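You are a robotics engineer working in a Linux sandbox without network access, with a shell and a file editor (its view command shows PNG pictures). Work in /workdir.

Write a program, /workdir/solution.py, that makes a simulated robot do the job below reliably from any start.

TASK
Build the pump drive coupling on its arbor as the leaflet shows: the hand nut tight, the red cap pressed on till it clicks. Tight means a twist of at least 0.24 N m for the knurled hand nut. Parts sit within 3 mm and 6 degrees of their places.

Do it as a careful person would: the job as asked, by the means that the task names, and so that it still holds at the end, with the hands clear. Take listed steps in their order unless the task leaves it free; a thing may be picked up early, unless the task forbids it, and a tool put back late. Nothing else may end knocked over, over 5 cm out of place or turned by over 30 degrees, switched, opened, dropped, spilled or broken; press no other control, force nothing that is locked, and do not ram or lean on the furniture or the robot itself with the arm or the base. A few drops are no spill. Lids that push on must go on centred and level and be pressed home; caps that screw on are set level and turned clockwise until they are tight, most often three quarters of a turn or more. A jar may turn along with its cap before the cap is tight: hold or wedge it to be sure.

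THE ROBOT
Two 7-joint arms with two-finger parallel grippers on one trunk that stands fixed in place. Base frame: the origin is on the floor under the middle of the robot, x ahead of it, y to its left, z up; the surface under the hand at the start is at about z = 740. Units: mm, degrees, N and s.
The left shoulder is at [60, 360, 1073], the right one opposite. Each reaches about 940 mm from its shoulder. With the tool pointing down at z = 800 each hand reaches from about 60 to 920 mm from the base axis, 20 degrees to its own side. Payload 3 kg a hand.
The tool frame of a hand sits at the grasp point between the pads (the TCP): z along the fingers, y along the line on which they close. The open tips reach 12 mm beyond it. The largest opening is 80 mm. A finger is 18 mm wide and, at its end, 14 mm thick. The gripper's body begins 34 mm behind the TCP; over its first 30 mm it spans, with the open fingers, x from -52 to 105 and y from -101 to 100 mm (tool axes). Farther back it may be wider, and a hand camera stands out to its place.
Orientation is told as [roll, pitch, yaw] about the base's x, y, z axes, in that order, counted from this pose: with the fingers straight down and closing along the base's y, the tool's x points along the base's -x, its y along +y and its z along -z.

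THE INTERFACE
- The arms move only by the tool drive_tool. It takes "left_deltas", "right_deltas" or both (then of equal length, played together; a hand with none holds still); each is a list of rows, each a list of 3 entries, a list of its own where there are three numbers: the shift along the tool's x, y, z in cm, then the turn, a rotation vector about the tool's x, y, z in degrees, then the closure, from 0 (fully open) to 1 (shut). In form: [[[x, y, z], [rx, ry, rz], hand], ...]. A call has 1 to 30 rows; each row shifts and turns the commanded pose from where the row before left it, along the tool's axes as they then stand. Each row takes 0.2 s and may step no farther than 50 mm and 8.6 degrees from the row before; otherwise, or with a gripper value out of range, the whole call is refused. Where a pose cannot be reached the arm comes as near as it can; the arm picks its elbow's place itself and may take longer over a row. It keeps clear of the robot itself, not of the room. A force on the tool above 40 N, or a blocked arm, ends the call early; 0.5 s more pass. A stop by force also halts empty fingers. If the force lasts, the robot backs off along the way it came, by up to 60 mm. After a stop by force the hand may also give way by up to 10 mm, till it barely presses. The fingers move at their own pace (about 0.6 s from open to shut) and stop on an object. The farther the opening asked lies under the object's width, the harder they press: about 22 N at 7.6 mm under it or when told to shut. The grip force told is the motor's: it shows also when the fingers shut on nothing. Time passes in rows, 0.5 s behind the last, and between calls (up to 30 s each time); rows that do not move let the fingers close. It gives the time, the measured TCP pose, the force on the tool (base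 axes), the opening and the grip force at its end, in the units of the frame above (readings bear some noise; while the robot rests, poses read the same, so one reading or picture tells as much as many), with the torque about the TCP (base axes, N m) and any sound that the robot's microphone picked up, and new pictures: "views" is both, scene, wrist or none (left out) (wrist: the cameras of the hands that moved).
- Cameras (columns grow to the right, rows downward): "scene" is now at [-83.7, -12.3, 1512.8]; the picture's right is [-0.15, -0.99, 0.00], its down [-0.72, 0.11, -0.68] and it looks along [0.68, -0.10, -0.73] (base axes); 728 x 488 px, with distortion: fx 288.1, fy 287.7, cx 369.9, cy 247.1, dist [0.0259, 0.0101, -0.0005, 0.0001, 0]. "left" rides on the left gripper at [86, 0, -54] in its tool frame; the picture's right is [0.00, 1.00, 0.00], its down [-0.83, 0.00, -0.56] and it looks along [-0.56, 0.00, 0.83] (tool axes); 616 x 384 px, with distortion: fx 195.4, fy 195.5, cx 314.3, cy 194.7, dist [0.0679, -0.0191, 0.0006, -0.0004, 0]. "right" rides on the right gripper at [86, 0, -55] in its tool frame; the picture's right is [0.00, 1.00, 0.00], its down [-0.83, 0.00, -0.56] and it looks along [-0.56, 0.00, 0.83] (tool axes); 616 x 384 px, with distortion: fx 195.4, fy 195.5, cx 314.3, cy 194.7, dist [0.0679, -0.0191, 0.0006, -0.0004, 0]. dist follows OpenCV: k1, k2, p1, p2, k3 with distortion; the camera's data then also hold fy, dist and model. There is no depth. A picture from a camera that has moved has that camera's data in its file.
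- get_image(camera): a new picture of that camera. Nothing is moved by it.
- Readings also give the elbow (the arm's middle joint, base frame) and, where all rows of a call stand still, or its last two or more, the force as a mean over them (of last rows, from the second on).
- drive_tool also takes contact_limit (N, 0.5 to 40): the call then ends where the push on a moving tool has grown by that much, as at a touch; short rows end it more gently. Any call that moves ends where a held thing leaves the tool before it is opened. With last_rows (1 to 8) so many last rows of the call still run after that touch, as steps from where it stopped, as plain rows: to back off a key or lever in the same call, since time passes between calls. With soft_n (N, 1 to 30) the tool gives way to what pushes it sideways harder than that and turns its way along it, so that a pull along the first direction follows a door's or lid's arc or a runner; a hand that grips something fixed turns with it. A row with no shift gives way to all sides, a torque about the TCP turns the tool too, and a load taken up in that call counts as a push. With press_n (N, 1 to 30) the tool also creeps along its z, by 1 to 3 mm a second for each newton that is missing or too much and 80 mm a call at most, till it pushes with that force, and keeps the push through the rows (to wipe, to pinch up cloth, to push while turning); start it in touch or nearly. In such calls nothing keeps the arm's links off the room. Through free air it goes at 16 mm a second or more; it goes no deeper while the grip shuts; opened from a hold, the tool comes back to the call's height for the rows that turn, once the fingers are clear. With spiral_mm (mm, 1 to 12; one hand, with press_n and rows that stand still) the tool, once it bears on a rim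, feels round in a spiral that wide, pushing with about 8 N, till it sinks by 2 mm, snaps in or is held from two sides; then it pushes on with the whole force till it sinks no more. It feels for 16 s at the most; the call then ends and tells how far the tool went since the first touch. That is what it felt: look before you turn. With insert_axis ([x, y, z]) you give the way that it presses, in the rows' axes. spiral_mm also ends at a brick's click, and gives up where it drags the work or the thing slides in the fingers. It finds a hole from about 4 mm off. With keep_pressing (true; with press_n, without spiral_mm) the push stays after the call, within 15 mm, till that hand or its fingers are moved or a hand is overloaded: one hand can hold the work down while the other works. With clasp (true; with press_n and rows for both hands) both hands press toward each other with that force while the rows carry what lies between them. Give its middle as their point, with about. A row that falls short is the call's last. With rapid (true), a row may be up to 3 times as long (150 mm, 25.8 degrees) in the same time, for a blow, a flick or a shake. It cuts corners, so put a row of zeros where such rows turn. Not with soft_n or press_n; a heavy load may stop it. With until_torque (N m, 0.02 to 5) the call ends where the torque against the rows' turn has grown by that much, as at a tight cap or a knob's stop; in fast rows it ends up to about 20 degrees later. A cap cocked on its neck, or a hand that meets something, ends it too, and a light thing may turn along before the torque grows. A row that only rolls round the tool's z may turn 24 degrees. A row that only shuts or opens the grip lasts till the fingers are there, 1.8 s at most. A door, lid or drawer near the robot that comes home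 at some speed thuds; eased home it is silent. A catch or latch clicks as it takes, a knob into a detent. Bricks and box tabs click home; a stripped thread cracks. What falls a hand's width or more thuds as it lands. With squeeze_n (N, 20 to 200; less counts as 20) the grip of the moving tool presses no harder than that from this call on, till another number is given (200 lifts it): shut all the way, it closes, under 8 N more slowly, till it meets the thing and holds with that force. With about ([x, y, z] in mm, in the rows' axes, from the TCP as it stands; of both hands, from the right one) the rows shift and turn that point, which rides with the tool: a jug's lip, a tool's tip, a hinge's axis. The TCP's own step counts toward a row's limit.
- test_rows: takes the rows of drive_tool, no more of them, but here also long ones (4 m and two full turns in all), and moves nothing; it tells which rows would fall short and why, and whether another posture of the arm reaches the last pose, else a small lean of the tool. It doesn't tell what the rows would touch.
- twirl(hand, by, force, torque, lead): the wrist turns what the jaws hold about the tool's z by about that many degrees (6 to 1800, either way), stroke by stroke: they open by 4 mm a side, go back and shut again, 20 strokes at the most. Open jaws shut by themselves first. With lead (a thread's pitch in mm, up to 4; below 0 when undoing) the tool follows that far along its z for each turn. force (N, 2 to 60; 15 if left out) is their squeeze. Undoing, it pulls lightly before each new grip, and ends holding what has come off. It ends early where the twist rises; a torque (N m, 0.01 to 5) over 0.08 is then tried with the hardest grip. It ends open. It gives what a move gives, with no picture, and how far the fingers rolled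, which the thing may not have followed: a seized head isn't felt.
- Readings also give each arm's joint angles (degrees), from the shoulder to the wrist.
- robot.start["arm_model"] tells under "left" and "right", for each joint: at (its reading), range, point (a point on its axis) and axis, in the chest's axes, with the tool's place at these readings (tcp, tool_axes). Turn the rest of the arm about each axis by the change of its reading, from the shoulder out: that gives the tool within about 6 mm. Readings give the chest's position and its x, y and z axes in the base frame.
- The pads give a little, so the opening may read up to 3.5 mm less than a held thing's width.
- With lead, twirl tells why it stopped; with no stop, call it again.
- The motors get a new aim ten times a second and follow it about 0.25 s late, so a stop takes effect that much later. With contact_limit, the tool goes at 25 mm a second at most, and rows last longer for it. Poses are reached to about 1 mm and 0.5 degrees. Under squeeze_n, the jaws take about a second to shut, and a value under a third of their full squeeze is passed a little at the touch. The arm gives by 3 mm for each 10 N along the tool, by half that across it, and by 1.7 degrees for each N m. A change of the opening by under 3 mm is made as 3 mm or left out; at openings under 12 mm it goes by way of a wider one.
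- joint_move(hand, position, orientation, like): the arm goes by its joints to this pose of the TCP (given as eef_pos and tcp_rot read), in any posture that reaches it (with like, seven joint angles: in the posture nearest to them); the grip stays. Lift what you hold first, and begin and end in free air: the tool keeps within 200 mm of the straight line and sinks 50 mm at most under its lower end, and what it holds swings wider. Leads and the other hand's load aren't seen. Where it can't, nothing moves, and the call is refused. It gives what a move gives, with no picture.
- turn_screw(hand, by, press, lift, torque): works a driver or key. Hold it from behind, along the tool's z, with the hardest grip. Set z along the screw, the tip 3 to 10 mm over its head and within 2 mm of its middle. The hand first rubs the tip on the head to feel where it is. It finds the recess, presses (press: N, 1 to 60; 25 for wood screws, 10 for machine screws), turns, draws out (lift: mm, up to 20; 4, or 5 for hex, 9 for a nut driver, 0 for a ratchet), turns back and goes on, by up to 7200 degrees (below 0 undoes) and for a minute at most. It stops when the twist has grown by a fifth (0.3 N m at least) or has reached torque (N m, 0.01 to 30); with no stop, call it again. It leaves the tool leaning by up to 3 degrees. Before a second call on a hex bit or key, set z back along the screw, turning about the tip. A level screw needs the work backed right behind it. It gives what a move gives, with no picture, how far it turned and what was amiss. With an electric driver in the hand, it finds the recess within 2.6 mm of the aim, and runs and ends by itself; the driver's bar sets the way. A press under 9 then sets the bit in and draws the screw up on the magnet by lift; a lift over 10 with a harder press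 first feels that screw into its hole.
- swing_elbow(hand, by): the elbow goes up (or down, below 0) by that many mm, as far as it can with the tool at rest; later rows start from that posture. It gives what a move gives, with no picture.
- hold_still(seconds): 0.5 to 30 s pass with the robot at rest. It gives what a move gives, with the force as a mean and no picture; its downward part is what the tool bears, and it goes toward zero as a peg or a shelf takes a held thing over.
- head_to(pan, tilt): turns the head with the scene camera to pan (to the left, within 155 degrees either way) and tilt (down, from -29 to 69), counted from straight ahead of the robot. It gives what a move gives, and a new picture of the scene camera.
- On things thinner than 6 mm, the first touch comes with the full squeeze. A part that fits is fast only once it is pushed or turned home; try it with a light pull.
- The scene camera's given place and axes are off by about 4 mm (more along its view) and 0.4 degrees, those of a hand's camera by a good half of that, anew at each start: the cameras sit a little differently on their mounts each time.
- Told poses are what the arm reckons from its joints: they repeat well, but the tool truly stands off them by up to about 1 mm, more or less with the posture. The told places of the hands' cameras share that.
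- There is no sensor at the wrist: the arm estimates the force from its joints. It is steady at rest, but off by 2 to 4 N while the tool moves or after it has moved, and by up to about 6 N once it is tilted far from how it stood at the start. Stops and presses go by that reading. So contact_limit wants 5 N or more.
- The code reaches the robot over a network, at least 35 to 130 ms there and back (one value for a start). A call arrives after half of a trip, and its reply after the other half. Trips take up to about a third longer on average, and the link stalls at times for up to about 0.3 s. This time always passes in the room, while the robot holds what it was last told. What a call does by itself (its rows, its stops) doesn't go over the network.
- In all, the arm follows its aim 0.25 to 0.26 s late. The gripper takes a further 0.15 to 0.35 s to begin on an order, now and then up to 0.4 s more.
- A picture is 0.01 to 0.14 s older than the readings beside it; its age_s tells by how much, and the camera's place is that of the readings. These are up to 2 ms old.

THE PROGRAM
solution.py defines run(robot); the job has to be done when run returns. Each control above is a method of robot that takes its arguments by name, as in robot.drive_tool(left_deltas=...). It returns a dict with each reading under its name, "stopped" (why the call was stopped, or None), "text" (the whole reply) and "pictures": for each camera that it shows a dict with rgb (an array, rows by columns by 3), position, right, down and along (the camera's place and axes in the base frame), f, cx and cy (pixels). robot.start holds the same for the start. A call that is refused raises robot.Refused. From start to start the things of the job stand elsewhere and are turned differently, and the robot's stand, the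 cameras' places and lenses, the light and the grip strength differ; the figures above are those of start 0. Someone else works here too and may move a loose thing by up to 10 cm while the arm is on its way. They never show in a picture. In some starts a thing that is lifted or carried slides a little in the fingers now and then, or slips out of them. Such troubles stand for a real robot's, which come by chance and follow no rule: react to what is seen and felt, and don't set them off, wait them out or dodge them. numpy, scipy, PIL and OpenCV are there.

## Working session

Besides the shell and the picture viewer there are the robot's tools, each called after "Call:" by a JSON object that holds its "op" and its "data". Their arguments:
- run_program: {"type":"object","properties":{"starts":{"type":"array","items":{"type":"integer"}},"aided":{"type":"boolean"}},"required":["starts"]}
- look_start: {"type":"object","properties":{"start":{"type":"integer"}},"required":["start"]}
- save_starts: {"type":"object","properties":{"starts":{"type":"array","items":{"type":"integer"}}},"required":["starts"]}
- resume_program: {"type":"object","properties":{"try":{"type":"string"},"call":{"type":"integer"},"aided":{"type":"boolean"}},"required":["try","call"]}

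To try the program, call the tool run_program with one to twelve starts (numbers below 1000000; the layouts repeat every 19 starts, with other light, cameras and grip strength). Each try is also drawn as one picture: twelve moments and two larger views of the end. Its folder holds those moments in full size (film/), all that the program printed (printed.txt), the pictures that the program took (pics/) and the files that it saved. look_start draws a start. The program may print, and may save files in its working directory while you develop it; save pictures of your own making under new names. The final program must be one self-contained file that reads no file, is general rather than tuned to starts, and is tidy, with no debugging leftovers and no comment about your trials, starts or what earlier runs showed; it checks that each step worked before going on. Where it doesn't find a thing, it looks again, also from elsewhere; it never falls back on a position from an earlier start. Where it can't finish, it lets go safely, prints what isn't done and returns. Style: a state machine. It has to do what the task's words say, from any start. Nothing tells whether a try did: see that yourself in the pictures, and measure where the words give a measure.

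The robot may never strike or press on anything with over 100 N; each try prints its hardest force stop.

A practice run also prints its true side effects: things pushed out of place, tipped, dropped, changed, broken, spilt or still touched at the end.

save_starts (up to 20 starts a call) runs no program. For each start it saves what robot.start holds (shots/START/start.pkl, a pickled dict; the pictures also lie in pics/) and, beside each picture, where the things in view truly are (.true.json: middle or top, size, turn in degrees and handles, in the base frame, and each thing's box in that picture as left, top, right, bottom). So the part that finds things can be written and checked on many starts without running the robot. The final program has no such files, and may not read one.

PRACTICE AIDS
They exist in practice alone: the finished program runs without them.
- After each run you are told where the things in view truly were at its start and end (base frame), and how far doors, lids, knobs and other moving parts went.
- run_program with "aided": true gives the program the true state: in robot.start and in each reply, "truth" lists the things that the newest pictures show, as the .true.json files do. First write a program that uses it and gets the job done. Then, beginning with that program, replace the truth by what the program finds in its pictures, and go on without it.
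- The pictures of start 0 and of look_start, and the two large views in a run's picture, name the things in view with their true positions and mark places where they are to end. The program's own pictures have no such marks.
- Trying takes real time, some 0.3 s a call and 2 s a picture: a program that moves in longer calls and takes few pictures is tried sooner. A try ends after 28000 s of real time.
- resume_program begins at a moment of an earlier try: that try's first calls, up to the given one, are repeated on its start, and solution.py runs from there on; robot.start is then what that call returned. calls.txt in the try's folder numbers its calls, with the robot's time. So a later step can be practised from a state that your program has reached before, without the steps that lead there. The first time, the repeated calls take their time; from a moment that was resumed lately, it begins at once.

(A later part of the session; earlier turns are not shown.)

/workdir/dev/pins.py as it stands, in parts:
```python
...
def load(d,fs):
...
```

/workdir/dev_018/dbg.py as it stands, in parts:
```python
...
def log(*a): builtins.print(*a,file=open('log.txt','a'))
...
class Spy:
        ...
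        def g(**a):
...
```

Call:
{"op": "run_program", "data": {"starts": [50,51,52,53,54,55,56,57,58,59,60,61], "aided": true}}

```text
start 50: the program ran to its end; ended at 880 s after 400 calls; force stops 0; side effects: none; picture: runs/035_start50/film.png
truly, at the start (base frame, mm): drive pin middle [530.0, 138.0, 762.0], turned 31.0 degrees; coupling bush middle [769.0, 13.0, 757.0], turned -113.0 degrees; drive pin middle [663.0, 320.0, 762.0], turned 141.0 degrees; coupling bush middle [706.0, -284.0, 757.0], turned 126.0 degrees; drive pin middle [669.0, -104.0, 762.0], turned -137.0 degrees; coupling bush middle [883.0, -339.0, 757.0], turned -160.0 degrees; drive pin middle [770.0, 335.0, 762.0], turned -8.0 degrees; coupling bush middle [781.0, -288.0, 757.0], turned -108.0 degrees; square-bore drive hub middle [466.0, 15.0, 753.0], turned 65.0 degrees; spacer collar middle [840.0, 254.0, 745.0], turned 27.0 degrees; pump-side hub middle [602.0, -198.0, 756.0], turned 31.0 degrees; thrust washer middle [506.0, -327.0, 754.0], turned -68.0 degrees; knurled hand nut middle [735.0, -152.0, 748.0], turned -122.0 degrees; thread guard cap middle [648.0, 149.0, 747.0], turned 102.0 degrees; pin rack middle [725.0, 240.0, 750.0], turned -90.0 degrees; washer stand middle [506.0, -327.0, 746.0], turned -68.0 degrees
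truly, at the end (base frame, mm): drive pin middle [662.0, 10.0, 788.0], turned 130.0 degrees; coupling bush middle [608.0, -40.0, 793.0], turned -78.0 degrees; drive pin middle [608.0, -40.0, 788.0], turned 61.0 degrees; coupling bush middle [660.0, -42.0, 793.0], turned 65.0 degrees; coupling bush middle [610.0, 12.0, 793.0], turned 135.0 degrees; drive pin middle [610.0, 12.0, 788.0], turned -88.0 degrees; coupling bush middle [662.0, 10.0, 793.0], turned 162.0 degrees; square-bore drive hub middle [635.0, -15.0, 777.0], turned 88.0 degrees; pump-side hub middle [635.0, -15.0, 816.0], turned 176.0 degrees; thrust washer middle [635.0, -16.0, 834.0], turned 15.0 degrees; knurled hand nut middle [635.0, -15.0, 844.0], turned -126.0 degrees; thread guard cap middle [635.0, -15.0, 863.0], turned 165.0 degrees
The coupling is built.

start 51: the program ran to its end; ended at 938 s after 411 calls; force stops 0; side effects: none; picture: runs/035_start51/film.png
truly, at the start (base frame, mm): drive pin middle [604.0, 165.0, 762.0], turned -94.0 degrees; coupling bush middle [652.0, -508.0, 757.0], turned 112.0 degrees; drive pin middle [724.0, 254.0, 762.0], turned -11.0 degrees; coupling bush middle [836.0, -330.0, 757.0], turned -161.0 degrees; drive pin middle [703.0, 51.0, 762.0], turned 105.0 degrees; coupling bush middle [663.0, -424.0, 757.0], turned 119.0 degrees; drive pin middle [944.0, 265.0, 762.0], turned 176.0 degrees; coupling bush middle [856.0, -451.0, 757.0], turned -130.0 degrees; square-bore drive hub middle [521.0, 38.0, 753.0], turned 163.0 degrees; spacer collar middle [686.0, 386.0, 745.0], turned 132.0 degrees; pump-side hub middle [740.0, -214.0, 756.0], turned -129.0 degrees; thrust washer middle [498.0, -351.0, 754.0], turned -74.0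 degrees; knurled hand nut middle [798.0, -49.0, 748.0], turned 24.0 degrees; thread guard cap middle [847.0, 76.0, 747.0], turned 50.0 degrees; washer stand middle [498.0, -351.0, 746.0], turned -74.0 degrees
truly, at the end (base frame, mm): drive pin middle [711.0, -91.0, 788.0], turned 40.0 degrees; coupling bush middle [712.0, -39.0, 793.0], turned 145.0 degrees; drive pin middle [712.0, -39.0, 788.0], turned 50.0 degrees; coupling bush middle [660.0, -38.0, 793.0], turned -165.0 degrees; drive pin middle [659.0, -38.0, 788.0], turned 7.0 degrees; coupling bush middle [711.0, -91.0, 793.0], turned 22.0 degrees; drive pin middle [659.0, -91.0, 788.0], turned -137.0 degrees; coupling bush middle [659.0, -90.0, 793.0], turned -60.0 degrees; square-bore drive hub middle [685.0, -65.0, 777.0], turned 180.0 degrees; pump-side hub middle [685.0, -65.0, 816.0], turned -92.0 degrees; knurled hand nut middle [685.0, -65.0, 844.0], turned -147.0 degrees; thread guard cap middle [685.0, -65.0, 863.0], turned 82.0 degrees
The coupling is built.

start 52: the program ran to its end; ended at 924 s after 409 calls; force stops 0; side effects: none; picture: runs/035_start52/film.png
truly, at the start (base frame, mm): drive pin middle [598.0, 249.0, 762.0], turned 0.0 degrees; coupling bush middle [604.0, -311.0, 757.0], turned -33.0 degrees; drive pin middle [557.0, 193.0, 762.0], turned 49.0 degrees; coupling bush middle [749.0, -92.0, 757.0], turned 58.0 degrees; drive pin middle [764.0, 24.0, 762.0], turned -1.0 degrees; coupling bush middle [703.0, -422.0, 757.0], turned 88.0 degrees; drive pin middle [500.0, 372.0, 762.0], turned 55.0 degrees; coupling bush middle [681.0, -231.0, 757.0], turned -159.0 degrees; square-bore drive hub middle [824.0, 344.0, 753.0], turned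 -101.0 degrees; spacer collar middle [449.0, 206.0, 745.0], turned -87.0 degrees; pump-side hub middle [778.0, -309.0, 756.0], turned -5.0 degrees; thrust washer middle [597.0, -176.0, 754.0], turned -98.0 degrees; knurled hand nut middle [524.0, 22.0, 748.0], turned -84.0 degrees; thread guard cap middle [777.0, 78.0, 747.0], turned 91.0 degrees; washer stand middle [597.0, -176.0, 746.0], turned -98.0 degrees
truly, at the end (base frame, mm): drive pin middle [609.0, 9.0, 788.0], turned -82.0 degrees; coupling bush middle [662.0, 9.0, 793.0], turned -116.0 degrees; coupling bush middle [609.0, 9.0, 793.0], turned 112.0 degrees; drive pin middle [609.0, 62.0, 788.0], turned -53.0 degrees; coupling bush middle [662.0, 61.0, 793.0], turned 76.0 degrees; drive pin middle [662.0, 61.0, 788.0], turned 122.0 degrees; coupling bush middle [609.0, 62.0, 793.0], turned -87.0 degrees; square-bore drive hub middle [635.0, 35.0, 777.0], turned -91.0 degrees; pump-side hub middle [635.0, 35.0, 816.0], turned 0.0 degrees; thrust washer middle [635.0, 35.0, 834.0], turned 15.0 degrees; knurled hand nut middle [635.0, 35.0, 844.0], turned 149.0 degrees; thread guard cap middle [635.0, 35.0, 863.0], turned 40.0 degrees
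The coupling is built.

start 53: the program ran to its end; ended at 1043 s after 496 calls; force stops 0; side effects: none; picture: runs/035_start53/film.png
truly, at the start (base frame, mm): drive pin middle [792.0, 210.0, 762.0], turned 116.0 degrees; coupling bush middle [947.0, -373.0, 757.0], turned 55.0 degrees; drive pin middle [599.0, 58.0, 762.0], turned 175.0 degrees; coupling bush middle [772.0, -88.0, 757.0], turned -95.0 degrees; drive pin middle [658.0, 37.0, 762.0], turned 34.0 degrees; coupling bush middle [782.0, -398.0, 757.0], turned 39.0 degrees; drive pin middle [621.0, 210.0, 762.0], turned 173.0 degrees; coupling bush middle [633.0, -304.0, 757.0], turned -100.0 degrees; square-bore drive hub middle [430.0, 45.0, 753.0], turned -76.0 degrees; spacer collar middle [427.0, 156.0, 745.0], turned -160.0 degrees; pump-side hub middle [487.0, -281.0, 756.0], turned -149.0 degrees; thrust washer middle [578.0, -457.0, 754.0], turned -85.0 degrees; knurled hand nut middle [760.0, -160.0, 748.0], turned -105.0 degrees; thread guard cap middle [783.0, 140.0, 747.0], turned -88.0 degrees; inlet dust cap middle [565.0, 460.0, 748.0], turned -90.0 degrees; pin rack middle [725.0, 140.0, 750.0], turned -90.0 degrees
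truly, at the end (base frame, mm): drive pin middle [609.0, -88.0, 788.0], turned 76.0 degrees; coupling bush middle [609.0, -140.0, 793.0], turned 121.0 degrees; drive pin middle [661.0, -89.0, 788.0], turned 96.0 degrees; coupling bush middle [661.0, -141.0, 793.0], turned 86.0 degrees; drive pin middle [661.0, -141.0, 788.0], turned -165.0 degrees; coupling bush middle [609.0, -88.0, 793.0], turned 2.0 degrees; drive pin middle [609.0, -141.0, 788.0], turned 82.0 degrees; coupling bush middle [661.0, -89.0, 793.0], turned -122.0 degrees; square-bore drive hub middle [635.0, -115.0, 777.0], turned -90.0 degrees; pump-side hub middle [635.0, -115.0, 816.0], turned -92.0 degrees; thrust washer middle [635.0, -115.0, 834.0], turned 140.0 degrees; knurled hand nut middle [635.0, -115.0, 844.0], turned -108.0 degrees; thread guard cap middle [635.0, -115.0, 863.0], turned -143.0 degrees
The coupling is built.

start 54: the program ran to its end; ended at 1040 s after 451 calls; force stops 0; side effects: none; picture: runs/035_start54/film.png
truly, at the start (base frame, mm): drive pin middle [723.0, 279.0, 762.0], turned -76.0 degrees; coupling bush middle [756.0, -73.0, 757.0], turned 10.0 degrees; drive pin middle [542.0, 52.0, 762.0], turned -79.0 degrees; coupling bush middle [655.0, -90.0, 757.0], turned -90.0 degrees; drive pin middle [792.0, 38.0, 762.0], turned 155.0 degrees; coupling bush middle [759.0, -293.0, 757.0], turned 180.0 degrees; drive pin middle [597.0, 378.0, 762.0], turned -100.0 degrees; coupling bush middle [820.0, -138.0, 757.0], turned -127.0 degrees; square-bore drive hub middle [634.0, 275.0, 753.0], turned 92.0 degrees; spacer collar middle [503.0, 398.0, 745.0], turned 159.0 degrees; pump-side hub middle [555.0, -107.0, 756.0], turned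 -118.0 degrees; thrust washer middle [674.0, -199.0, 754.0], turned -103.0 degrees; knurled hand nut middle [755.0, -213.0, 748.0], turned 140.0 degrees; thread guard cap middle [837.0, 338.0, 747.0], turned -104.0 degrees; washer stand middle [674.0, -199.0, 746.0], turned -103.0 degrees
truly, at the end (base frame, mm): coupling bush middle [659.0, 112.0, 793.0], turned 9.0 degrees; drive pin middle [658.0, 59.0, 788.0], turned -121.0 degrees; coupling bush middle [711.0, 111.0, 793.0], turned 109.0 degrees; drive pin middle [659.0, 111.0, 788.0], turned 114.0 degrees; coupling bush middle [711.0, 58.0, 793.0], turned 95.0 degrees; drive pin middle [711.0, 111.0, 788.0], turned -31.0 degrees; coupling bush middle [658.0, 59.0, 793.0], turned -67.0 degrees; square-bore drive hub middle [685.0, 85.0, 777.0], turned 90.0 degrees; pump-side hub middle [685.0, 85.0, 816.0], turned -92.0 degrees; thrust washer middle [685.0, 85.0, 834.0], turned -21.0 degrees; knurled hand nut middle [685.0, 85.0, 844.0], turned 118.0 degrees; thread guard cap middle [685.0, 85.0, 863.0], turned -167.0 degrees
The coupling is built.

start 55: the program ran to its end; ended at 944 s after 412 calls; force stops 0; side effects: none; picture: runs/035_start55/film.png
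truly, at the start (base frame, mm): drive pin middle [638.0, 253.0, 762.0], turned 82.0 degrees; coupling bush middle [685.0, -204.0, 757.0], turned -152.0 degrees; drive pin middle [720.0, -44.0, 762.0], turned 178.0 degrees; coupling bush middle [777.0, -192.0, 757.0], turned -64.0 degrees; drive pin middle [763.0, 58.0, 762.0], turned 113.0 degrees; coupling bush middle [456.0, 131.0, 757.0], turned 170.0 degrees; drive pin middle [752.0, 125.0, 762.0], turned 115.0 degrees; coupling bush middle [764.0, -352.0, 757.0], turned 166.0 degrees; square-bore drive hub middle [376.0, 245.0, 753.0], turned 165.0 degrees; spacer collar middle [798.0, 336.0, 745.0], turned -65.0 degrees; pump-side hub middle [617.0, -72.0, 756.0], turned 11.0 degrees; thrust washer middle [536.0, -203.0, 754.0], turned -123.0 degrees; knurled hand nut middle [834.0, -305.0, 748.0], turned -22.0 degrees; thread guard cap middle [767.0, 182.0, 747.0], turned -9.0 degrees; pin rack middle [725.0, 340.0, 750.0], turned -90.0 degrees; washer stand middle [536.0, -203.0, 746.0], turned -123.0 degrees
truly, at the end (base frame, mm): coupling bush middle [662.0, 111.0, 793.0], turned 66.0 degrees; drive pin middle [609.0, 112.0, 788.0], turned 168.0 degrees; coupling bush middle [608.0, 60.0, 793.0], turned -14.0 degrees; drive pin middle [608.0, 60.0, 788.0], turned 113.0 degrees; coupling bush middle [660.0, 59.0, 793.0], turned 177.0 degrees; drive pin middle [661.0, 111.0, 788.0], turned -75.0 degrees; coupling bush middle [609.0, 112.0, 793.0], turned -151.0 degrees; square-bore drive hub middle [635.0, 85.0, 777.0], turned 90.0 degrees; pump-side hub middle [635.0, 85.0, 816.0], turned 87.0 degrees; thrust washer middle [635.0, 86.0, 834.0], turned -172.0 degrees; knurled hand nut middle [635.0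, 85.0, 844.0], turned -68.0 degrees; thread guard cap middle [635.0, 85.0, 863.0], turned -74.0 degrees
The coupling is built.

start 56: the program ran to its end; ended at 876 s after 380 calls; force stops 0; side effects: none; picture: runs/035_start56/film.png
truly, at the start (base frame, mm): drive pin middle [770.0, 67.0, 762.0], turned 137.0 degrees; coupling bush middle [696.0, -172.0, 757.0], turned 147.0 degrees; drive pin middle [505.0, 301.0, 762.0], turned -44.0 degrees; coupling bush middle [761.0, -360.0, 757.0], turned -108.0 degrees; drive pin middle [728.0, 237.0, 762.0], turned 58.0 degrees; coupling bush middle [762.0, 27.0, 757.0], turned -179.0 degrees; drive pin middle [632.0, -103.0, 762.0], turned -107.0 degrees; coupling bush middle [887.0, -396.0, 757.0], turned 5.0 degrees; square-bore drive hub middle [888.0, 323.0, 753.0], turned 85.0 degrees; spacer collar middle [660.0, 318.0, 745.0], turned 88.0 degrees; pump-side hub middle [420.0, -174.0, 756.0], turned -118.0 degrees; thrust washer middle [668.0, -283.0, 754.0], turned -121.0 degrees; knurled hand nut middle [539.0, -205.0, 748.0], turned -96.0 degrees; thread guard cap middle [717.0, 327.0, 747.0], turned -114.0 degrees; washer stand middle [668.0, -283.0, 746.0], turned -121.0 degrees
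truly, at the end (base frame, mm): drive pin middle [660.0, 12.0, 788.0], turned 57.0 degrees; coupling bush middle [710.0, -42.0, 793.0], turned 18.0 degrees; drive pin middle [712.0, 10.0, 788.0], turned 67.0 degrees; coupling bush middle [712.0, 10.0, 793.0], turned -128.0 degrees; drive pin middle [658.0, -40.0, 788.0], turned -61.0 degrees; coupling bush middle [658.0, -40.0, 793.0], turned -154.0 degrees; drive pin middle [710.0, -42.0, 788.0], turned 133.0 degrees; coupling bush middle [660.0, 12.0, 793.0], turned -61.0 degrees; square-bore drive hub middle [685.0, -15.0, 777.0], turned 88.0 degrees; pump-side hub middle [685.0, -15.0, 816.0], turned -93.0 degrees; thrust washer middle [684.0, -15.0, 834.0], turned 13.0 degrees; knurled hand nut middle [685.0, -15.0, 844.0], turned -151.0 degrees; thread guard cap middle [685.0, -15.0, 863.0], turned -176.0 degrees
The coupling is built.

start 57: the program ran to its end; ended at 1035 s after 460 calls; force stops 0; side effects: none; picture: runs/035_start57/film.png
truly, at the start (base frame, mm): drive pin middle [761.0, -117.0, 762.0], turned -132.0 degrees; coupling bush middle [554.0, -218.0, 757.0], turned 105.0 degrees; drive pin middle [662.0, 15.0, 762.0], turned -90.0 degrees; coupling bush middle [749.0, -57.0, 757.0], turned 65.0 degrees; drive pin middle [627.0, 174.0, 762.0], turned -58.0 degrees; coupling bush middle [827.0, -422.0, 757.0], turned -90.0 degrees; drive pin middle [464.0, -88.0, 762.0], turned -160.0 degrees; coupling bush middle [486.0, -396.0, 757.0], turned -148.0 degrees; square-bore drive hub middle [557.0, 62.0, 753.0], turned 66.0 degrees; spacer collar middle [639.0, 235.0, 745.0], turned 168.0 degrees; pump-side hub middle [682.0, -439.0, 756.0], turned -179.0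 degrees; thrust washer middle [642.0, -346.0, 754.0], turned -85.0 degrees; knurled hand nut middle [661.0, -275.0, 748.0], turned 8.0 degrees; thread guard cap middle [785.0, 229.0, 747.0], turned -105.0 degrees; washer stand middle [642.0, -346.0, 746.0], turned -85.0 degrees; pin rack middle [725.0, 140.0, 750.0], turned -90.0 degrees
truly, at the end (base frame, mm): drive pin middle [609.0, -88.0, 788.0], turned -160.0 degrees; coupling bush middle [660.0, -142.0, 793.0], turned 45.0 degrees; drive pin middle [660.0, -141.0, 788.0], turned 120.0 degrees; coupling bush middle [608.0, -140.0, 793.0], turned 94.0 degrees; coupling bush middle [610.0, -88.0, 793.0], turned -171.0 degrees; drive pin middle [661.0, -89.0, 788.0], turned -180.0 degrees; coupling bush middle [662.0, -89.0, 793.0], turned -127.0 degrees; square-bore drive hub middle [635.0, -115.0, 777.0], turned -1.0 degrees; pump-side hub middle [635.0, -115.0, 816.0], turned 177.0 degrees; thrust washer middle [635.0, -114.0, 834.0], turned -18.0 degrees; knurled hand nut middle [635.0, -115.0, 844.0], turned -33.0 degrees; thread guard cap middle [635.0, -115.0, 863.0], turned 164.0 degrees
The coupling is built.

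start 58: the program ran to its end; ended at 884 s after 391 calls; force stops 0; side effects: none; picture: runs/035_start58/film.png
truly, at the start (base frame, mm): drive pin middle [668.0, 287.0, 762.0], turned 124.0 degrees; coupling bush middle [602.0, -383.0, 757.0], turned 82.0 degrees; drive pin middle [727.0, 101.0, 762.0], turned 77.0 degrees; coupling bush middle [765.0, 42.0, 757.0], turned 19.0 degrees; drive pin middle [391.0, 250.0, 762.0], turned 34.0 degrees; coupling bush middle [596.0, -103.0, 757.0], turned 10.0 degrees; drive pin middle [797.0, 278.0, 762.0], turned -138.0 degrees; coupling bush middle [720.0, -79.0, 757.0], turned -109.0 degrees; square-bore drive hub middle [523.0, 192.0, 753.0], turned -150.0 degrees; spacer collar middle [514.0, -18.0, 745.0], turned -149.0 degrees; pump-side hub middle [713.0, -210.0, 756.0], turned 161.0 degrees; thrust washer middle [487.0, -248.0, 754.0], turned -95.0 degrees; knurled hand nut middle [494.0, -135.0, 748.0], turned -141.0 degrees; thread guard cap middle [626.0, 216.0, 747.0], turned -179.0 degrees; washer stand middle [487.0, -248.0, 746.0], turned -95.0 degrees; pin rack middle [725.0, 290.0, 750.0], turned -90.0 degrees
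truly, at the end (base frame, mm): coupling bush middle [609.0, 61.0, 793.0], turned 161.0 degrees; drive pin middle [609.0, 9.0, 788.0], turned 138.0 degrees; coupling bush middle [662.0, 61.0, 793.0], turned -171.0 degrees; drive pin middle [662.0, 61.0, 788.0], turned 124.0 degrees; coupling bush middle [661.0, 9.0, 793.0], turned -90.0 degrees; drive pin middle [609.0, 61.0, 788.0], turned 59.0 degrees; coupling bush middle [609.0, 9.0, 793.0], turned -34.0 degrees; square-bore drive hub middle [635.0, 35.0, 777.0], turned 180.0 degrees; pump-side hub middle [635.0, 35.0, 816.0], turned 179.0 degrees; thrust washer middle [635.0, 35.0, 834.0], turned 18.0 degrees; knurled hand nut middle [635.0, 35.0, 844.0], turned 167.0 degrees; thread guard cap middle [635.0, 35.0, 863.0], turned 161.0 degrees
The coupling is built.

start 59: the program ran to its end; ended at 826 s after 359 calls; force stops 0; side effects: none; picture: runs/035_start59/film.png
truly, at the start (base frame, mm): drive pin middle [757.0, 47.0, 762.0], turned 89.0 degrees; coupling bush middle [680.0, -341.0, 757.0], turned -133.0 degrees; drive pin middle [756.0, 13.0, 762.0], turned -37.0 degrees; coupling bush middle [573.0, -290.0, 757.0], turned -111.0 degrees; drive pin middle [570.0, 137.0, 762.0], turned 133.0 degrees; coupling bush middle [789.0, -252.0, 757.0], turned 0.0 degrees; drive pin middle [788.0, 124.0, 762.0], turned -86.0 degrees; coupling bush middle [783.0, -379.0, 757.0], turned -70.0 degrees; square-bore drive hub middle [836.0, 267.0, 753.0], turned -60.0 degrees; spacer collar middle [590.0, 83.0, 745.0], turned -165.0 degrees; pump-side hub middle [428.0, -91.0, 756.0], turned -134.0 degrees; thrust washer middle [501.0, -370.0, 754.0], turned -60.0 degrees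; knurled hand nut middle [658.0, -278.0, 748.0], turned 156.0 degrees; thread guard cap middle [454.0, 85.0, 747.0], turned 34.0 degrees; pin rack middle [725.0, 190.0, 750.0], turned -90.0 degrees; washer stand middle [501.0, -370.0, 746.0], turned -60.0 degrees
truly, at the end (base frame, mm): drive pin middle [608.0, -90.0, 788.0], turned 138.0 degrees; coupling bush middle [662.0, -39.0, 793.0], turned -153.0 degrees; drive pin middle [661.0, -91.0, 788.0], turned 60.0 degrees; coupling bush middle [661.0, -92.0, 793.0], turned 148.0 degrees; drive pin middle [662.0, -39.0, 788.0], turned 62.0 degrees; coupling bush middle [608.0, -90.0, 793.0], turned 175.0 degrees; drive pin middle [610.0, -38.0, 788.0], turned -148.0 degrees; coupling bush middle [610.0, -37.0, 793.0], turned -52.0 degrees; square-bore drive hub middle [635.0, -65.0, 777.0], turned 89.0 degrees; spacer collar middle [635.0, -65.0, 795.0], turned 173.0 degrees; pump-side hub middle [635.0, -65.0, 816.0], turned -93.0 degrees; thrust washer middle [635.0, -66.0, 834.0], turned 13.0 degrees; knurled hand nut middle [635.0, -65.0, 844.0], turned 93.0 degrees; thread guard cap middle [635.0, -65.0, 863.0], turned 21.0 degrees
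The coupling is built.

start 60: the program ran to its end; ended at 788 s after 354 calls; force stops 0; side effects: none; picture: runs/035_start60/film.png
truly, at the start (base frame, mm): drive pin middle [632.0, 62.0, 762.0], turned -21.0 degrees; coupling bush middle [772.0, -165.0, 757.0], turned -131.0 degrees; drive pin middle [701.0, 61.0, 762.0], turned -102.0 degrees; coupling bush middle [708.0, -291.0, 757.0], turned 6.0 degrees; drive pin middle [574.0, 355.0, 762.0], turned 177.0 degrees; coupling bush middle [795.0, -344.0, 757.0], turned 18.0 degrees; drive pin middle [631.0, 100.0, 762.0], turned 66.0 degrees; coupling bush middle [791.0, -412.0, 757.0], turned -135.0 degrees; square-bore drive hub middle [524.0, 29.0, 753.0], turned 54.0 degrees; spacer collar middle [543.0, 244.0, 745.0], turned 135.0 degrees; pump-side hub middle [515.0, -211.0, 756.0], turned -157.0 degrees; thrust washer middle [702.0, -420.0, 754.0], turned -76.0 degrees; knurled hand nut middle [743.0, -228.0, 748.0], turned 120.0 degrees; thread guard cap middle [665.0, 132.0, 747.0], turned -151.0 degrees; pin rack middle [775.0, 190.0, 750.0], turned -90.0 degrees; inlet dust cap middle [615.0, 510.0, 748.0], turned -90.0 degrees
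truly, at the end (base frame, mm): drive pin middle [711.0, -91.0, 788.0], turned 158.0 degrees; coupling bush middle [659.0, -91.0, 793.0], turned -66.0 degrees; drive pin middle [658.0, -39.0, 788.0], turned 159.0 degrees; coupling bush middle [712.0, -91.0, 793.0], turned -84.0 degrees; drive pin middle [710.0, -38.0, 788.0], turned -102.0 degrees; coupling bush middle [659.0, -39.0, 793.0], turned 23.0 degrees; coupling bush middle [711.0, -39.0, 793.0], turned 146.0 degrees; square-bore drive hub middle [685.0, -65.0, 777.0], turned 0.0 degrees; pump-side hub middle [685.0, -65.0, 816.0], turned -90.0 degrees; thrust washer middle [684.0, -65.0, 834.0], turned -13.0 degrees; knurled hand nut middle [685.0, -65.0, 844.0], turned 79.0 degrees; thread guard cap middle [685.0, -65.0, 863.0], turned 173.0 degrees
The coupling is built.

start 61: the program ran to its end; ended at 784 s after 354 calls; force stops 0; side effects: none; picture: runs/035_start61/film.png
truly, at the start (base frame, mm): drive pin middle [719.0, 180.0, 762.0], turned -37.0 degrees; coupling bush middle [572.0, -118.0, 757.0], turned -76.0 degrees; drive pin middle [750.0, 131.0, 762.0], turned 53.0 degrees; coupling bush middle [539.0, -266.0, 757.0], turned 163.0 degrees; drive pin middle [658.0, 387.0, 762.0], turned 76.0 degrees; coupling bush middle [757.0, 24.0, 757.0], turned 164.0 degrees; drive pin middle [504.0, 196.0, 762.0], turned 38.0 degrees; coupling bush middle [673.0, -108.0, 757.0], turned -180.0 degrees; square-bore drive hub middle [424.0, 341.0, 753.0], turned 13.0 degrees; spacer collar middle [664.0, 475.0, 745.0], turned 152.0 degrees; pump-side hub middle [449.0, 70.0, 756.0], turned 163.0 degrees; thrust washer middle [649.0, -250.0, 754.0], turned -92.0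 degrees; knurled hand nut middle [499.0, -75.0, 748.0], turned 156.0 degrees; thread guard cap middle [668.0, 344.0, 747.0], turned 13.0 degrees; washer stand middle [649.0, -250.0, 746.0], turned -92.0 degrees; pin rack middle [725.0, 340.0, 750.0], turned -90.0 degrees
truly, at the end (base frame, mm): drive pin middle [610.0, 58.0, 788.0], turned -87.0 degrees; coupling bush middle [662.0, 60.0, 793.0], turned -16.0 degrees; drive pin middle [608.0, 111.0, 788.0], turned -136.0 degrees; coupling bush middle [608.0, 111.0, 793.0], turned -107.0 degrees; drive pin middle [660.0, 112.0, 788.0], turned 155.0 degrees; coupling bush middle [610.0, 58.0, 793.0], turned 164.0 degrees; coupling bush middle [661.0, 112.0, 793.0], turned 35.0 degrees; square-bore drive hub middle [635.0, 85.0, 777.0], turned 2.0 degrees; pump-side hub middle [635.0, 85.0, 816.0], turned -179.0 degrees; thrust washer middle [635.0, 85.0, 834.0], turned 12.0 degrees; knurled hand nut middle [635.0, 85.0, 844.0], turned 68.0 degrees; thread guard cap middle [635.0, 85.0, 863.0], turned -42.0 degrees
The coupling is built.
```

```bash
cd /workdir; cat > dev/an.sh <<'E'
#!/bin/sh
for d in runs/$1; do python3 dev/tl.py $(basename $d) 9000 | grep -v "^#[a-z ]* \(FIND_ARBOR \)\?g([^)]*) \(p([^)]*) \)\?\(sp>[-0-9.]* \)\?insp $" | grep -v "^#None\|^#nut g([^)]*) insp insp nut True [^A-Z]*$" | sed 's/ T(pin \[[^]]*\] 180)//g; s/ T(bush \[[^]]*\] 180)//g' | cut -c1-${2:-500}; grep -q "snap" $d/log.txt || echo NOSNAP; done
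E
chmod +x dev/an.sh; dev/an.sh '035*'
```

```text
035_start50 
#pin g(l y-40 t15 c9) close(0.53 e[-0.5, -0.6, -0.5]) insp 
#pump hub g(r y-20 t45 c11) p(t45) drop RECOVER LOST SURVEY STUDY st(l0 0.83 e[0.7 1.2 0.1] t0) g(r y-20 t45 c11) p(t45) insp 
#nut g(r y0 t0 c1) sp>2.4 insp insp nut True [-0.13 -0.73 95.48] 0.75 err [0.8 1.2 -0.4] tilt 0 
#cap g(l y-120 t0 c4) off [0.2 -0.7 -4.9] 4.95 insp 
035_start51 
#pin g(l y-200 t45 c26) close(0.47 e[-0.7, -0.1, -0.5]) p(t45) ih([-1.75 -0.38 -5.38] 0.01 0.6 25 err [-0.8 0.1 -5.3] tilt 2) insp 
#washer g(r y-70 t15 c14) MISS SURVEY s(0.57 e1 t0) STUDY st(l0 0.53 e[-0.7 -1.4 -0.2] t0) g(r y20 t15 c14) insp 
#cap g(l y-180 t30 c16) p(t30) off [-0.2 -0.4 -7.7] 7.88 insp 
035_start52 
#drive hub FIND_ARBOR g(l y110 t45 c25) close(0.1 e[-18.1, -55.0, -0.3]) MISS SURVEY g(l y-120 t45 c21) p(t45) sp>-0.9 insp 
#pin g(l y-40 t15 c9) close(0.53 e[-0.6, 0.2, -0.5]) insp 
#cap g(l y-20 t0 c9) off [0.2 -0.6 -6.] 6.13 insp 
035_start53 
#pin g(l y-60 t15 c10) close(0.79 e[0.5, 2.9, -0.6]) insp 
#bush g(r y100 t15 c10) drop RECOVER LOST SURVEY s(0.77 e1 t90) T(bush [768, -290, 752] 90) g(r y150 t30 c13) p(t30) insp 
#bush STUDY st(l90 0.82 e[-1.5 -0.9 -0.3] t90) g(r y62 t-15 c50) STAGE set down [398.76 -1.31 759.87] 46.64 55.56 STUDY st(l0 0.88 e[-1.5 -0.9 -0.5] t180) g(r y90 t30 c9) p(t30) insp 
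#bush !! TEST right hand : row 5 (row 5: joint 2, 7 at its end (1 is at the shoulder); short by 28 !! TEST right hand : row 5 (row 5: joint 2, 7 at its end (1 is at the shoulder); short by 37 !! TEST right hand : row 5 (row 5: joint 2, 7 at its end (1 is at the shoulder); short by 27 !! TEST right hand : row 5 (row 5: joint 2, 7 at its end (1 is at the shoulder); short by 18 !! TEST right hand : row 5 (row 5: joint 2, 7 at its end (1 is at the shoulder); short by 31 !! TEST right hand : row 4 (r
#pump hub g(r y30 t45 c10) p(t45) ih([1.66 1.84 -5.59] -0.4 0.69 255 err [-2.2 -0.9 -0.1] tilt 0 yaw 1.3) insp 
#washer g(r y10 t0 c9) drop RECOVER LOST SURVEY s(0.92 e3 t180) T(washer [580, -326, 742] 180) STUDY st(l0 0.8 e[-2.4 -0.4 -0.2] t180) g(r y50 t0 c12) insp 
#cap g(l y10 t0 c10) close(0.07 e[-57.0, -24.5, -0.4]) MISS SURVEY T(washer [635, -115, 834] 180) g(l y-60 t-15 c20) off [0.3 -0.5 -7.1] 7.22 insp 
035_start54 
#bush g(r y80 t15 c17) close(0.0 e[64.7, 17.0, -0.5]) MISS SURVEY g(r y50 t15 c17) insp 
#nut g(r y40 t0 c5) insp insp nut False [0.72 -0.72 96.38] 0.75 err [0.4 0.1 0.2] tilt 0 insp nut False [-0.17 0.22 96.22] 0.63 err [-0.4 0.5 -0.1] tilt 0 insp nut True [-0.57 -0.09 96.18] 0.74 err [-0.4 0.2 0.] tilt 0 
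#cap g(l y-10 t0 c8) off [0.8 -1. -5.5] 6.29 insp 
035_start55 
#collar g(l y-20 t0 c15) close(0.03 e[-90.7, -25.1, -0.1]) MISS SURVEY g(l y-45 t-22 c71) p(t-22) insp 
#nut g(r y50 t0 c6) insp insp nut False [-0.44 -0.22 95.95] 0.62 err [-0.6 -0.5 -0.4] tilt insp nut True [0.03 -0.19 96.11] 0.83 err [0. -0.4 -0.2] tilt 0 
#cap g(l y-10 t0 c4) off [0. -1.1 -4.6] 4.87 insp 
035_start56 
#bush g(r y60 t15 c13) close(0.03 e[-10.1, 62.6, -0.5]) MISS SURVEY g(r y60 t15 c13) insp 
#cap g(l y-30 t0 c4) off [-0.1 -1.7 -4.5] 4.95 insp 
035_start57 
#pin g(l y-60 t15 c11) drop RECOVER LOST SURVEY s(0.66 e2 t90) T(pin [604, 165, 746] 90) g(r y150 t30 c15) p(t30) sp>15.6 ih([-4.93 -0.21 -17.97] 9.78 0.59 39 err [0.1 -1.3 -4.4] tilt 1) sp>-1.5 insp 
#pin STUDY st(l90 0.57 e[5.6 -0.1 -0.1] t90) g(l y22 t45 c24) close(0.45 e[6.3, -2.3, -0.1]) p(t-45) ih([1.63 0.33 -4.96] -0.03 0.83 41 err [1.9 0.3 0.4] tilt 179) insp 
#washer g(r y10 t0 c10) ih([6.46 1.66 -3.22] -3.8 0.58 91 err [0. 3.6 -3.5] tilt 1) sp>-0.2 insp 
#cap g(l y-10 t0 c8) drop RECOVER LOST SURVEY STUDY st(l0 0.96 e[1.4 0.5 -0.4] t0) g(l y-50 t0 c6) off [0.1 -0.2 -5.4] 5.83 insp 
035_start58 
#cap g(l y-60 t0 c3) close(0.03 e[58.6, -48.0, -0.4]) MISS SURVEY g(l y-60 t0 c3) sp>2.3 off [0.3 -1. -5.6] 5.92 insp 
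035_start59 
#drive hub FIND_ARBOR s(0.5 e4 t0) STUDY st(l0 0.76 e[-0.7 -0.6 -0.2] t0) g(l y90 t45 c26) p(t45) insp 
#pin g(r y230 t15 c20) close(0.51 e[0.4, 0.1, -0.5]) insp 
#pin g(l y-140 t15 c20) sp>-1.8 off [-1.2 -1.6 -3.4] 4.89 insp 
#nut g(r y50 t0 c1) close(0.75 e[1.4, 3.1, -0.0]) insp insp nut True [-0.09 -0.27 96.26] 0.74 err [1.6 2.6 -0.1] tilt 0 
035_start60 
#pin g(l y-50 t15 c15) close(0.54 e[-0.9, 1.1, -0.5]) insp 
#cap g(l y-70 t0 c7) off [-0.6 -1. -7.9] 7.99 insp 
035_start61 
#cap g(l y-20 t0 c3) off [0.3 -0.6 -4.6] 4.65 insp 
```

```bash
cd /workdir; grep -A32 "STATE screw" runs/035_start54/log.txt | grep "stroke\|STATE\|  nut" | cut -c1-150;  awk '/STATE tighten/{n++} n>=2' runs/035_start54/log.txt | grep "stroke\|STATE t\|  nut" | cut -c1-150; python3 - <<'E'
import pickle,glob
for s in (54,55):
    fs=sorted(glob.glob(f'runs/035_start{s}/v*_align.pkl')); print(s,[pickle.load(open(f,'rb'))['last']['right_finger_force'] for f in fs][-4:])
E
grep "stroke\|STATE t\|  nut" runs/035_start55/log.txt | tail -22| cut -c1-150; grep -c TEST runs/035_start53/log.txt; grep -A1 TEST runs/035_start53/log.txt | grep grasp; grep -B3 -A12 "STATE approach washer" runs/035_start51/log.txt | head -30 | cut -c1-200
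```

```text
STATE screw nut 604.5
  stroke 220.0 106.48 35.3 [-1.4  2.8  1. ] [-0.13  0.34  0.03]
  stroke 220.0 105.41 34.2 [-2.1  1.7  0.2] [-0.06  0.16  0.03]
  stroke 220.0 104.34 34.9 [-0.6  4.1  0.8] [0.   0.03 0.2 ]
  stroke 220.0 103.27 35.3 [-1.   3.1  0.5] [0.   0.07 0.06]
  stroke 220.0 102.2 34.2 [-1.9  0.6  1.9] [-0.13  0.21  0.13]
  stroke 220.0 101.13 34.9 [-0.7 -0.8  0.4] [0.12 0.15 0.11]
  stroke 220.0 100.07 35.3 [-0.6  0.2  1.7] [0.14 0.15 0.18]
  stroke 220.0 99.0 34.2 [-3.3 -0.8  1.1] [ 0.05  0.12 -0.03]
  stroke 220.0 97.93 34.9 [-1.9  0.1  4.7] [-0.14  0.11  0.06]
  stroke 220.0 96.86 34.9 [ 2.8  3.6 -0.9] [-0.18  0.29  0.4 ]
STATE tighten nut 774.6
  stroke 150.0 95.98 34.6 [-2.9 -0.8  1.7] [-0.17  0.19  0.13]
  stroke 150.0 95.98 34.6 [ 0.   1.2 -1.4] [ 0.08  0.04 -0.07]
  stroke 150.0 95.98 34.6 [ 2.  -0.8 -1. ] [-0.03  0.19  0.12]
  stroke 150.0 95.98 34.6 [ 2.7  0.6 -0.4] [-0.11  0.31  0.11]
  stroke 19.32 95.98 34.2 [ 0.5 -1.2  1.1] [0.14 0.19 0.28]
  stroke 60.0 95.98 35.3 [-0.3  0.7  0.6] [-0.05  0.01  0.27]
  nut False [ 0.72 -0.72 96.38] 0.75 err [0.4 0.1 0.2] tilt 0
STATE tighten nut 876.3
  stroke 150.0 95.98 34.6 [-3.7  4.1  0.7] [-0.25  0.14 -0.08]
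STATE tighten nut 876.3
  stroke 150.0 95.98 34.6 [-3.7  4.1  0.7] [-0.25  0.14 -0.08]
  stroke 150.0 95.94 34.6 [-0.4  1.4  3.5] [-0.05  0.16 -0.21]
  stroke 150.0 95.94 34.9 [-1.1  2.1 -0.4] [-0.11  0.13 -0.05]
  stroke 150.0 95.94 34.9 [-2.3  1.  -0.5] [-0.17 -0.04  0.  ]
  stroke 60.0 95.94 35.3 [-0.8  0.7  2.9] [0.07 0.13 0.09]
  nut False [-0.17  0.22 96.22] 0.63 err [-0.4  0.5 -0.1] tilt 0
STATE tighten nut 940.0
  stroke 150.0 95.94 34.9 [ 1.3 -0.4 -1.1] [-0.07  0.   -0.17]
  stroke 150.0 95.81 34.9 [0.2 1.3 1.9] [ 0.13  0.32 -0.12]
  stroke 150.0 95.81 34.9 [ 2.  -0.4 -0.1] [-0.16  0.   -0.08]
  stroke 150.0 95.81 34.9 [-1.7  0.5  2.3] [-0.02  0.07 -0.03]
  stroke 0.51 95.81 35.3 [ 3.6  1.2 -0.4] [-0.21  0.46  0.  ]
  stroke 30.43 95.81 34.9 [-0.1 -0.2 -0.4] [ 0.04  0.34 -0.14]
  nut True [-0.57 -0.09 96.18] 0.74 err [-0.4  0.2  0. ] tilt 0
54 [0.1, 21.8, 22.6, 0.0]
55 [0.1, 22.0, 22.0, 0.1]
  stroke 220.0 103.07 34.2 [-2.8  2.5  1.6] [0.25 0.04 0.09]
  stroke 220.0 102.0 34.9 [3.6 0.5 1.2] [ 0.33  0.34 -0.05]
  stroke 220.0 100.93 35.2 [1.4 2.8 2.7] [0.07 0.17 0.  ]
  stroke 220.0 99.86 34.2 [1.5 1.2 1.5] [0.23 0.35 0.22]
  stroke 220.0 98.79 34.9 [-1.3  1.6  0.5] [0.1  0.33 0.14]
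  stroke 220.0 97.72 35.2 [-1.8  0.5  2.1] [0.19 0.21 0.11]
  stroke 220.0 96.65 34.2 [0.2 2.1 1.3] [-0.1   0.36  0.54]
STATE tighten nut 775.1
  stroke 150.0 95.77 34.9 [-3.2  0.1  0.3] [0.29 0.19 0.2 ]
  stroke 150.0 95.77 34.9 [1.7 2.6 1.7] [-0.19  0.22  0.17]
  stroke 150.0 95.77 35.2 [-1.1  1.8  0.9] [0.28 0.34 0.07]
  stroke 150.0 95.77 35.2 [-1.5 -1.3  1.4] [0.28 0.12 0.18]
  stroke 60.0 95.77 34.6 [-0.5 -0.9  0.9] [-0.05  0.1   0.05]
  nut False [-0.44 -0.22 95.95] 0.62 err [-0.6 -0.5 -0.4] tilt 0
STATE tighten nut 839.6
  stroke 150.0 95.77 35.2 [ 0.9 -0.4  0.8] [0.13 0.25 0.41]
  stroke 150.0 95.77 35.2 [1.5 2.2 0.8] [-0.01  0.16  0.18]
  stroke 150.0 95.77 35.2 [-1.4 -1.6 -0.1] [0.26 0.02 0.16]
  stroke 150.0 95.77 35.5 [ 1.2 -0.9  1.8] [0.08 0.03 0.19]
  stroke 3.1 95.77 34.6 [-1.1 -2.9  1. ] [ 0.18 -0.02  0.3 ]
  stroke 1.49 95.77 34.2 [ 1.2 -0.8  1.3] [0.02 0.4  0.11]
  nut True [ 0.03 -0.19 96.11] 0.83 err [ 0.  -0.4 -0.2] tilt 0
10
  grasp right [ 948.75 -397.75  772.84] 200.0 45 o 80.0 tip 18 0.0 24 0 sk 0.0 cost 102.3 q3 -7.4
  inspect [ 0.15 -0.07 -0.16] 0.38 0.79 284 err [-0.6 -1.5 -0.4] tilt 0 yaw 0.4
STATE choose washer 506.4
  grasp right [ 497.62 -353.05  763.91] -70.0 15 o 53.0 tip -2 0.0 0 0 sk 0.0 cost 14.1 q3 3.3
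STATE approach washer 506.4
   pic 242
   nb washer [ 0.16  0.93 -0.02] 1.0 48
   nb washer stand [2.55 0.87 0.01] 0.6 58
   pic 244
  close [-0.09 -0.21  0.02] 0.0 0.77 80 err [-0.3 -1.3 -0.2] tilt 0
STATE grip washer 520.0
  width 38.9 held [-2.76 -0.   11.28]
STATE miss washer 525.4
STATE survey washer 527.6
   pic 250
   pic 252
   pic 254
--
  study [-0.33 -0.25  0.02] 0 [0. 0. 1.] 0.53 err [-0.7 -1.4 -0.2] tilt 0
STATE choose washer 588.8
  grasp right [ 497.26 -352.4   763.94] 20.0 15 o 53.0 tip -2 0.0 0 0 sk 0.0 cost 14.41 q3 -24.9
STATE approach washer 588.8
   pic 282
   nb washer [-0.38  0.05 -0.  ] 1.0 48
   nb washer stand [-0.66  1.08 -0.02] 0.78 63
   pic 284
  close [-0.45 -0.13 -0.06] 0.0 0.73 80 err [-1.2 -1.5 -0.2] tilt 0
STATE grip washer 600.6
  width 30.3 held [-2.87 -0.   11.9 ]
STATE carry washer 605.4
  put 105 15.1 8.0 cost 6.51
```

```bash
cd /workdir; grep -ln "twirl" dev/*.py dev_old/* dev_018/* 2>/dev/null; grep -l "twirl" runs/*/calls.txt; grep -h -i "twirl\|rolled" runs/*/printed.txt runs/*/log.txt 2>/dev/null | cut -c1-260 | head -20; cat dev/x5.py
```

```text
runs/008_start0/calls.txt
runs/009_start0/calls.txt
runs/010_start0/calls.txt
runs/011_start0/calls.txt
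runs/014_start0/calls.txt
   [36] fingers rolled: 200.0 | strokes: 2 | stopped: the grip shut on nothing
fingers rolled: 200.0
   [38] fingers rolled: 205.0 | strokes: 4 | stopped: the grip shut on nothing
fingers rolled: 205.0
   [40] fingers rolled: 0.0 | strokes: 0 | stopped: the jaws are shut, and hold nothing
fingers rolled: 0.0
   [4] fingers rolled: 360.0 | strokes: 3
   [6] fingers rolled: 360.0 | strokes: 3
   [8] fingers rolled: 360.0 | strokes: 3
   [10] fingers rolled: 360.0 | strokes: 3
   [12] fingers rolled: 360.0 | strokes: 3
   [14] fingers rolled: 360.0 | strokes: 3
   [16] fingers rolled: 360.0 | strokes: 4
   [18] fingers rolled: 223.0 | strokes: 4 | stopped: the twist at the wrist rose to the torque asked for
{'stopped': 'the twist at the wrist rose to the torque asked for', 'time_s': 658.0, 'chest position': [-0.1, -0.0, 1073.1], 'chest axes': [[1.0, 0.0, 0.0], [0.0, 1.0, 0.0], [0.0, 0.0, 1.0]], 'head pan, tilt': [-8.7, 46.9], 'stops so far': '1, the hardest at 40
   [20] fingers rolled: 360.0 | strokes: 5
   [22] fingers rolled: 360.0 | strokes: 4
   [24] fingers rolled: 360.0 | strokes: 3
   [26] fingers rolled: 360.0 | strokes: 4

def run(robot):
    robot=Spy(robot); j=Job(robot); a=j.arms[0]; j.arm=a
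    def st(t):
        print(t,a.joints,a.reply['left_elbow'],a.pose.p,a.reply['time_s'])
    a.move(a.home,rest=2)
    for n in (2,2,3):
        for k in range(n):
            a.move(*[Aim([x,y,950],0) for x,y in LOOKOUTS],rest=1)
        a.move(a.home,rest=2); st('home')
        r=a.read(robot.joint_move(hand='left',position=a.home.p.tolist(),orientation=[0.,0.,0.],like=[0,-2,0,90,0,92,0])); st('jm'); a.adopt(a.pose)
```

```bash
cd /workdir; for r in 009 010 011 014; do echo == $r; grep -h -i "twirl\|rolled\|torque\|finger_force" runs/${r}_start0/printed.txt | cut -c1-900 | tail -8; done; grep -n "squeeze_n" dev/*.py | head; ls runs | head -50 | tr '\n' ' '
```

```text
== 009
   [14] fingers rolled: 360.0 | strokes: 3
   [16] fingers rolled: 360.0 | strokes: 4
   [18] fingers rolled: 223.0 | strokes: 4 | stopped: the twist at the wrist rose to the torque asked for
{'stopped': 'the twist at the wrist rose to the torque asked for', 'time_s': 658.0, 'chest position': [-0.1, -0.0, 1073.1], 'chest axes': [[1.0, 0.0, 0.0], [0.0, 1.0, 0.0], [0.0, 0.0, 1.0]], 'head pan, tilt': [-8.7, 46.9], 'stops so far': '1, the hardest at 40 N', 'fingers rolled': 223.0, 'strokes': 4}
   [20] fingers rolled: 360.0 | strokes: 5
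   [22] fingers rolled: 360.0 | strokes: 4
   [24] fingers rolled: 360.0 | strokes: 3
   [26] fingers rolled: 360.0 | strokes: 4
== 010
== 011
== 014
   [77] stopped in row 3 (right hand): the torque grew by the amount asked; the commanded pose is now the measured one
   [82] stopped in row 8 (right hand): the torque grew by the amount asked; the commanded pose is now the measured one
   [102] stopped in row 3 (right hand): the torque grew by the amount asked; the commanded pose is now the measured one
   [107] stopped in row 3 (right hand): the torque grew by the amount asked; the commanded pose is now the measured one
   [112] stopped in row 12 (right hand): the torque grew by the amount asked; the commanded pose is now the measured one
   [117] stopped in row 10 (right hand): the torque grew by the amount asked; the commanded pose is now the measured one
   [122] stopped in row 12 (right hand): the torque grew by the amount asked; the commanded pose is now the measured one
   [127] stopped in row 12 (right hand): the torque grew by the amount asked; the commanded pose is now the measured one
002_start0 003_start0 004_start0 005_start12 005_start13 005_start15 005_start4 006_start0 007_start0 008_start0 009_start0 010_start0 011_start0 012_start19 012_start20 012_start21 012_start22 012_start23 012_start24 012_start25 012_start26 012_start27 012_start28 013_start29 013_start30 013_start31 013_start32 013_start33 013_start34 013_start35 013_start36 013_start37 014_start0 015_start0 016_start0 017_start1 017_start2 017_start3 017_start4 017_start5 017_start6 018_start10 018_start11 018_start12 018_start13 018_start14 018_start16 018_start17 018_start18 018_start4 
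```

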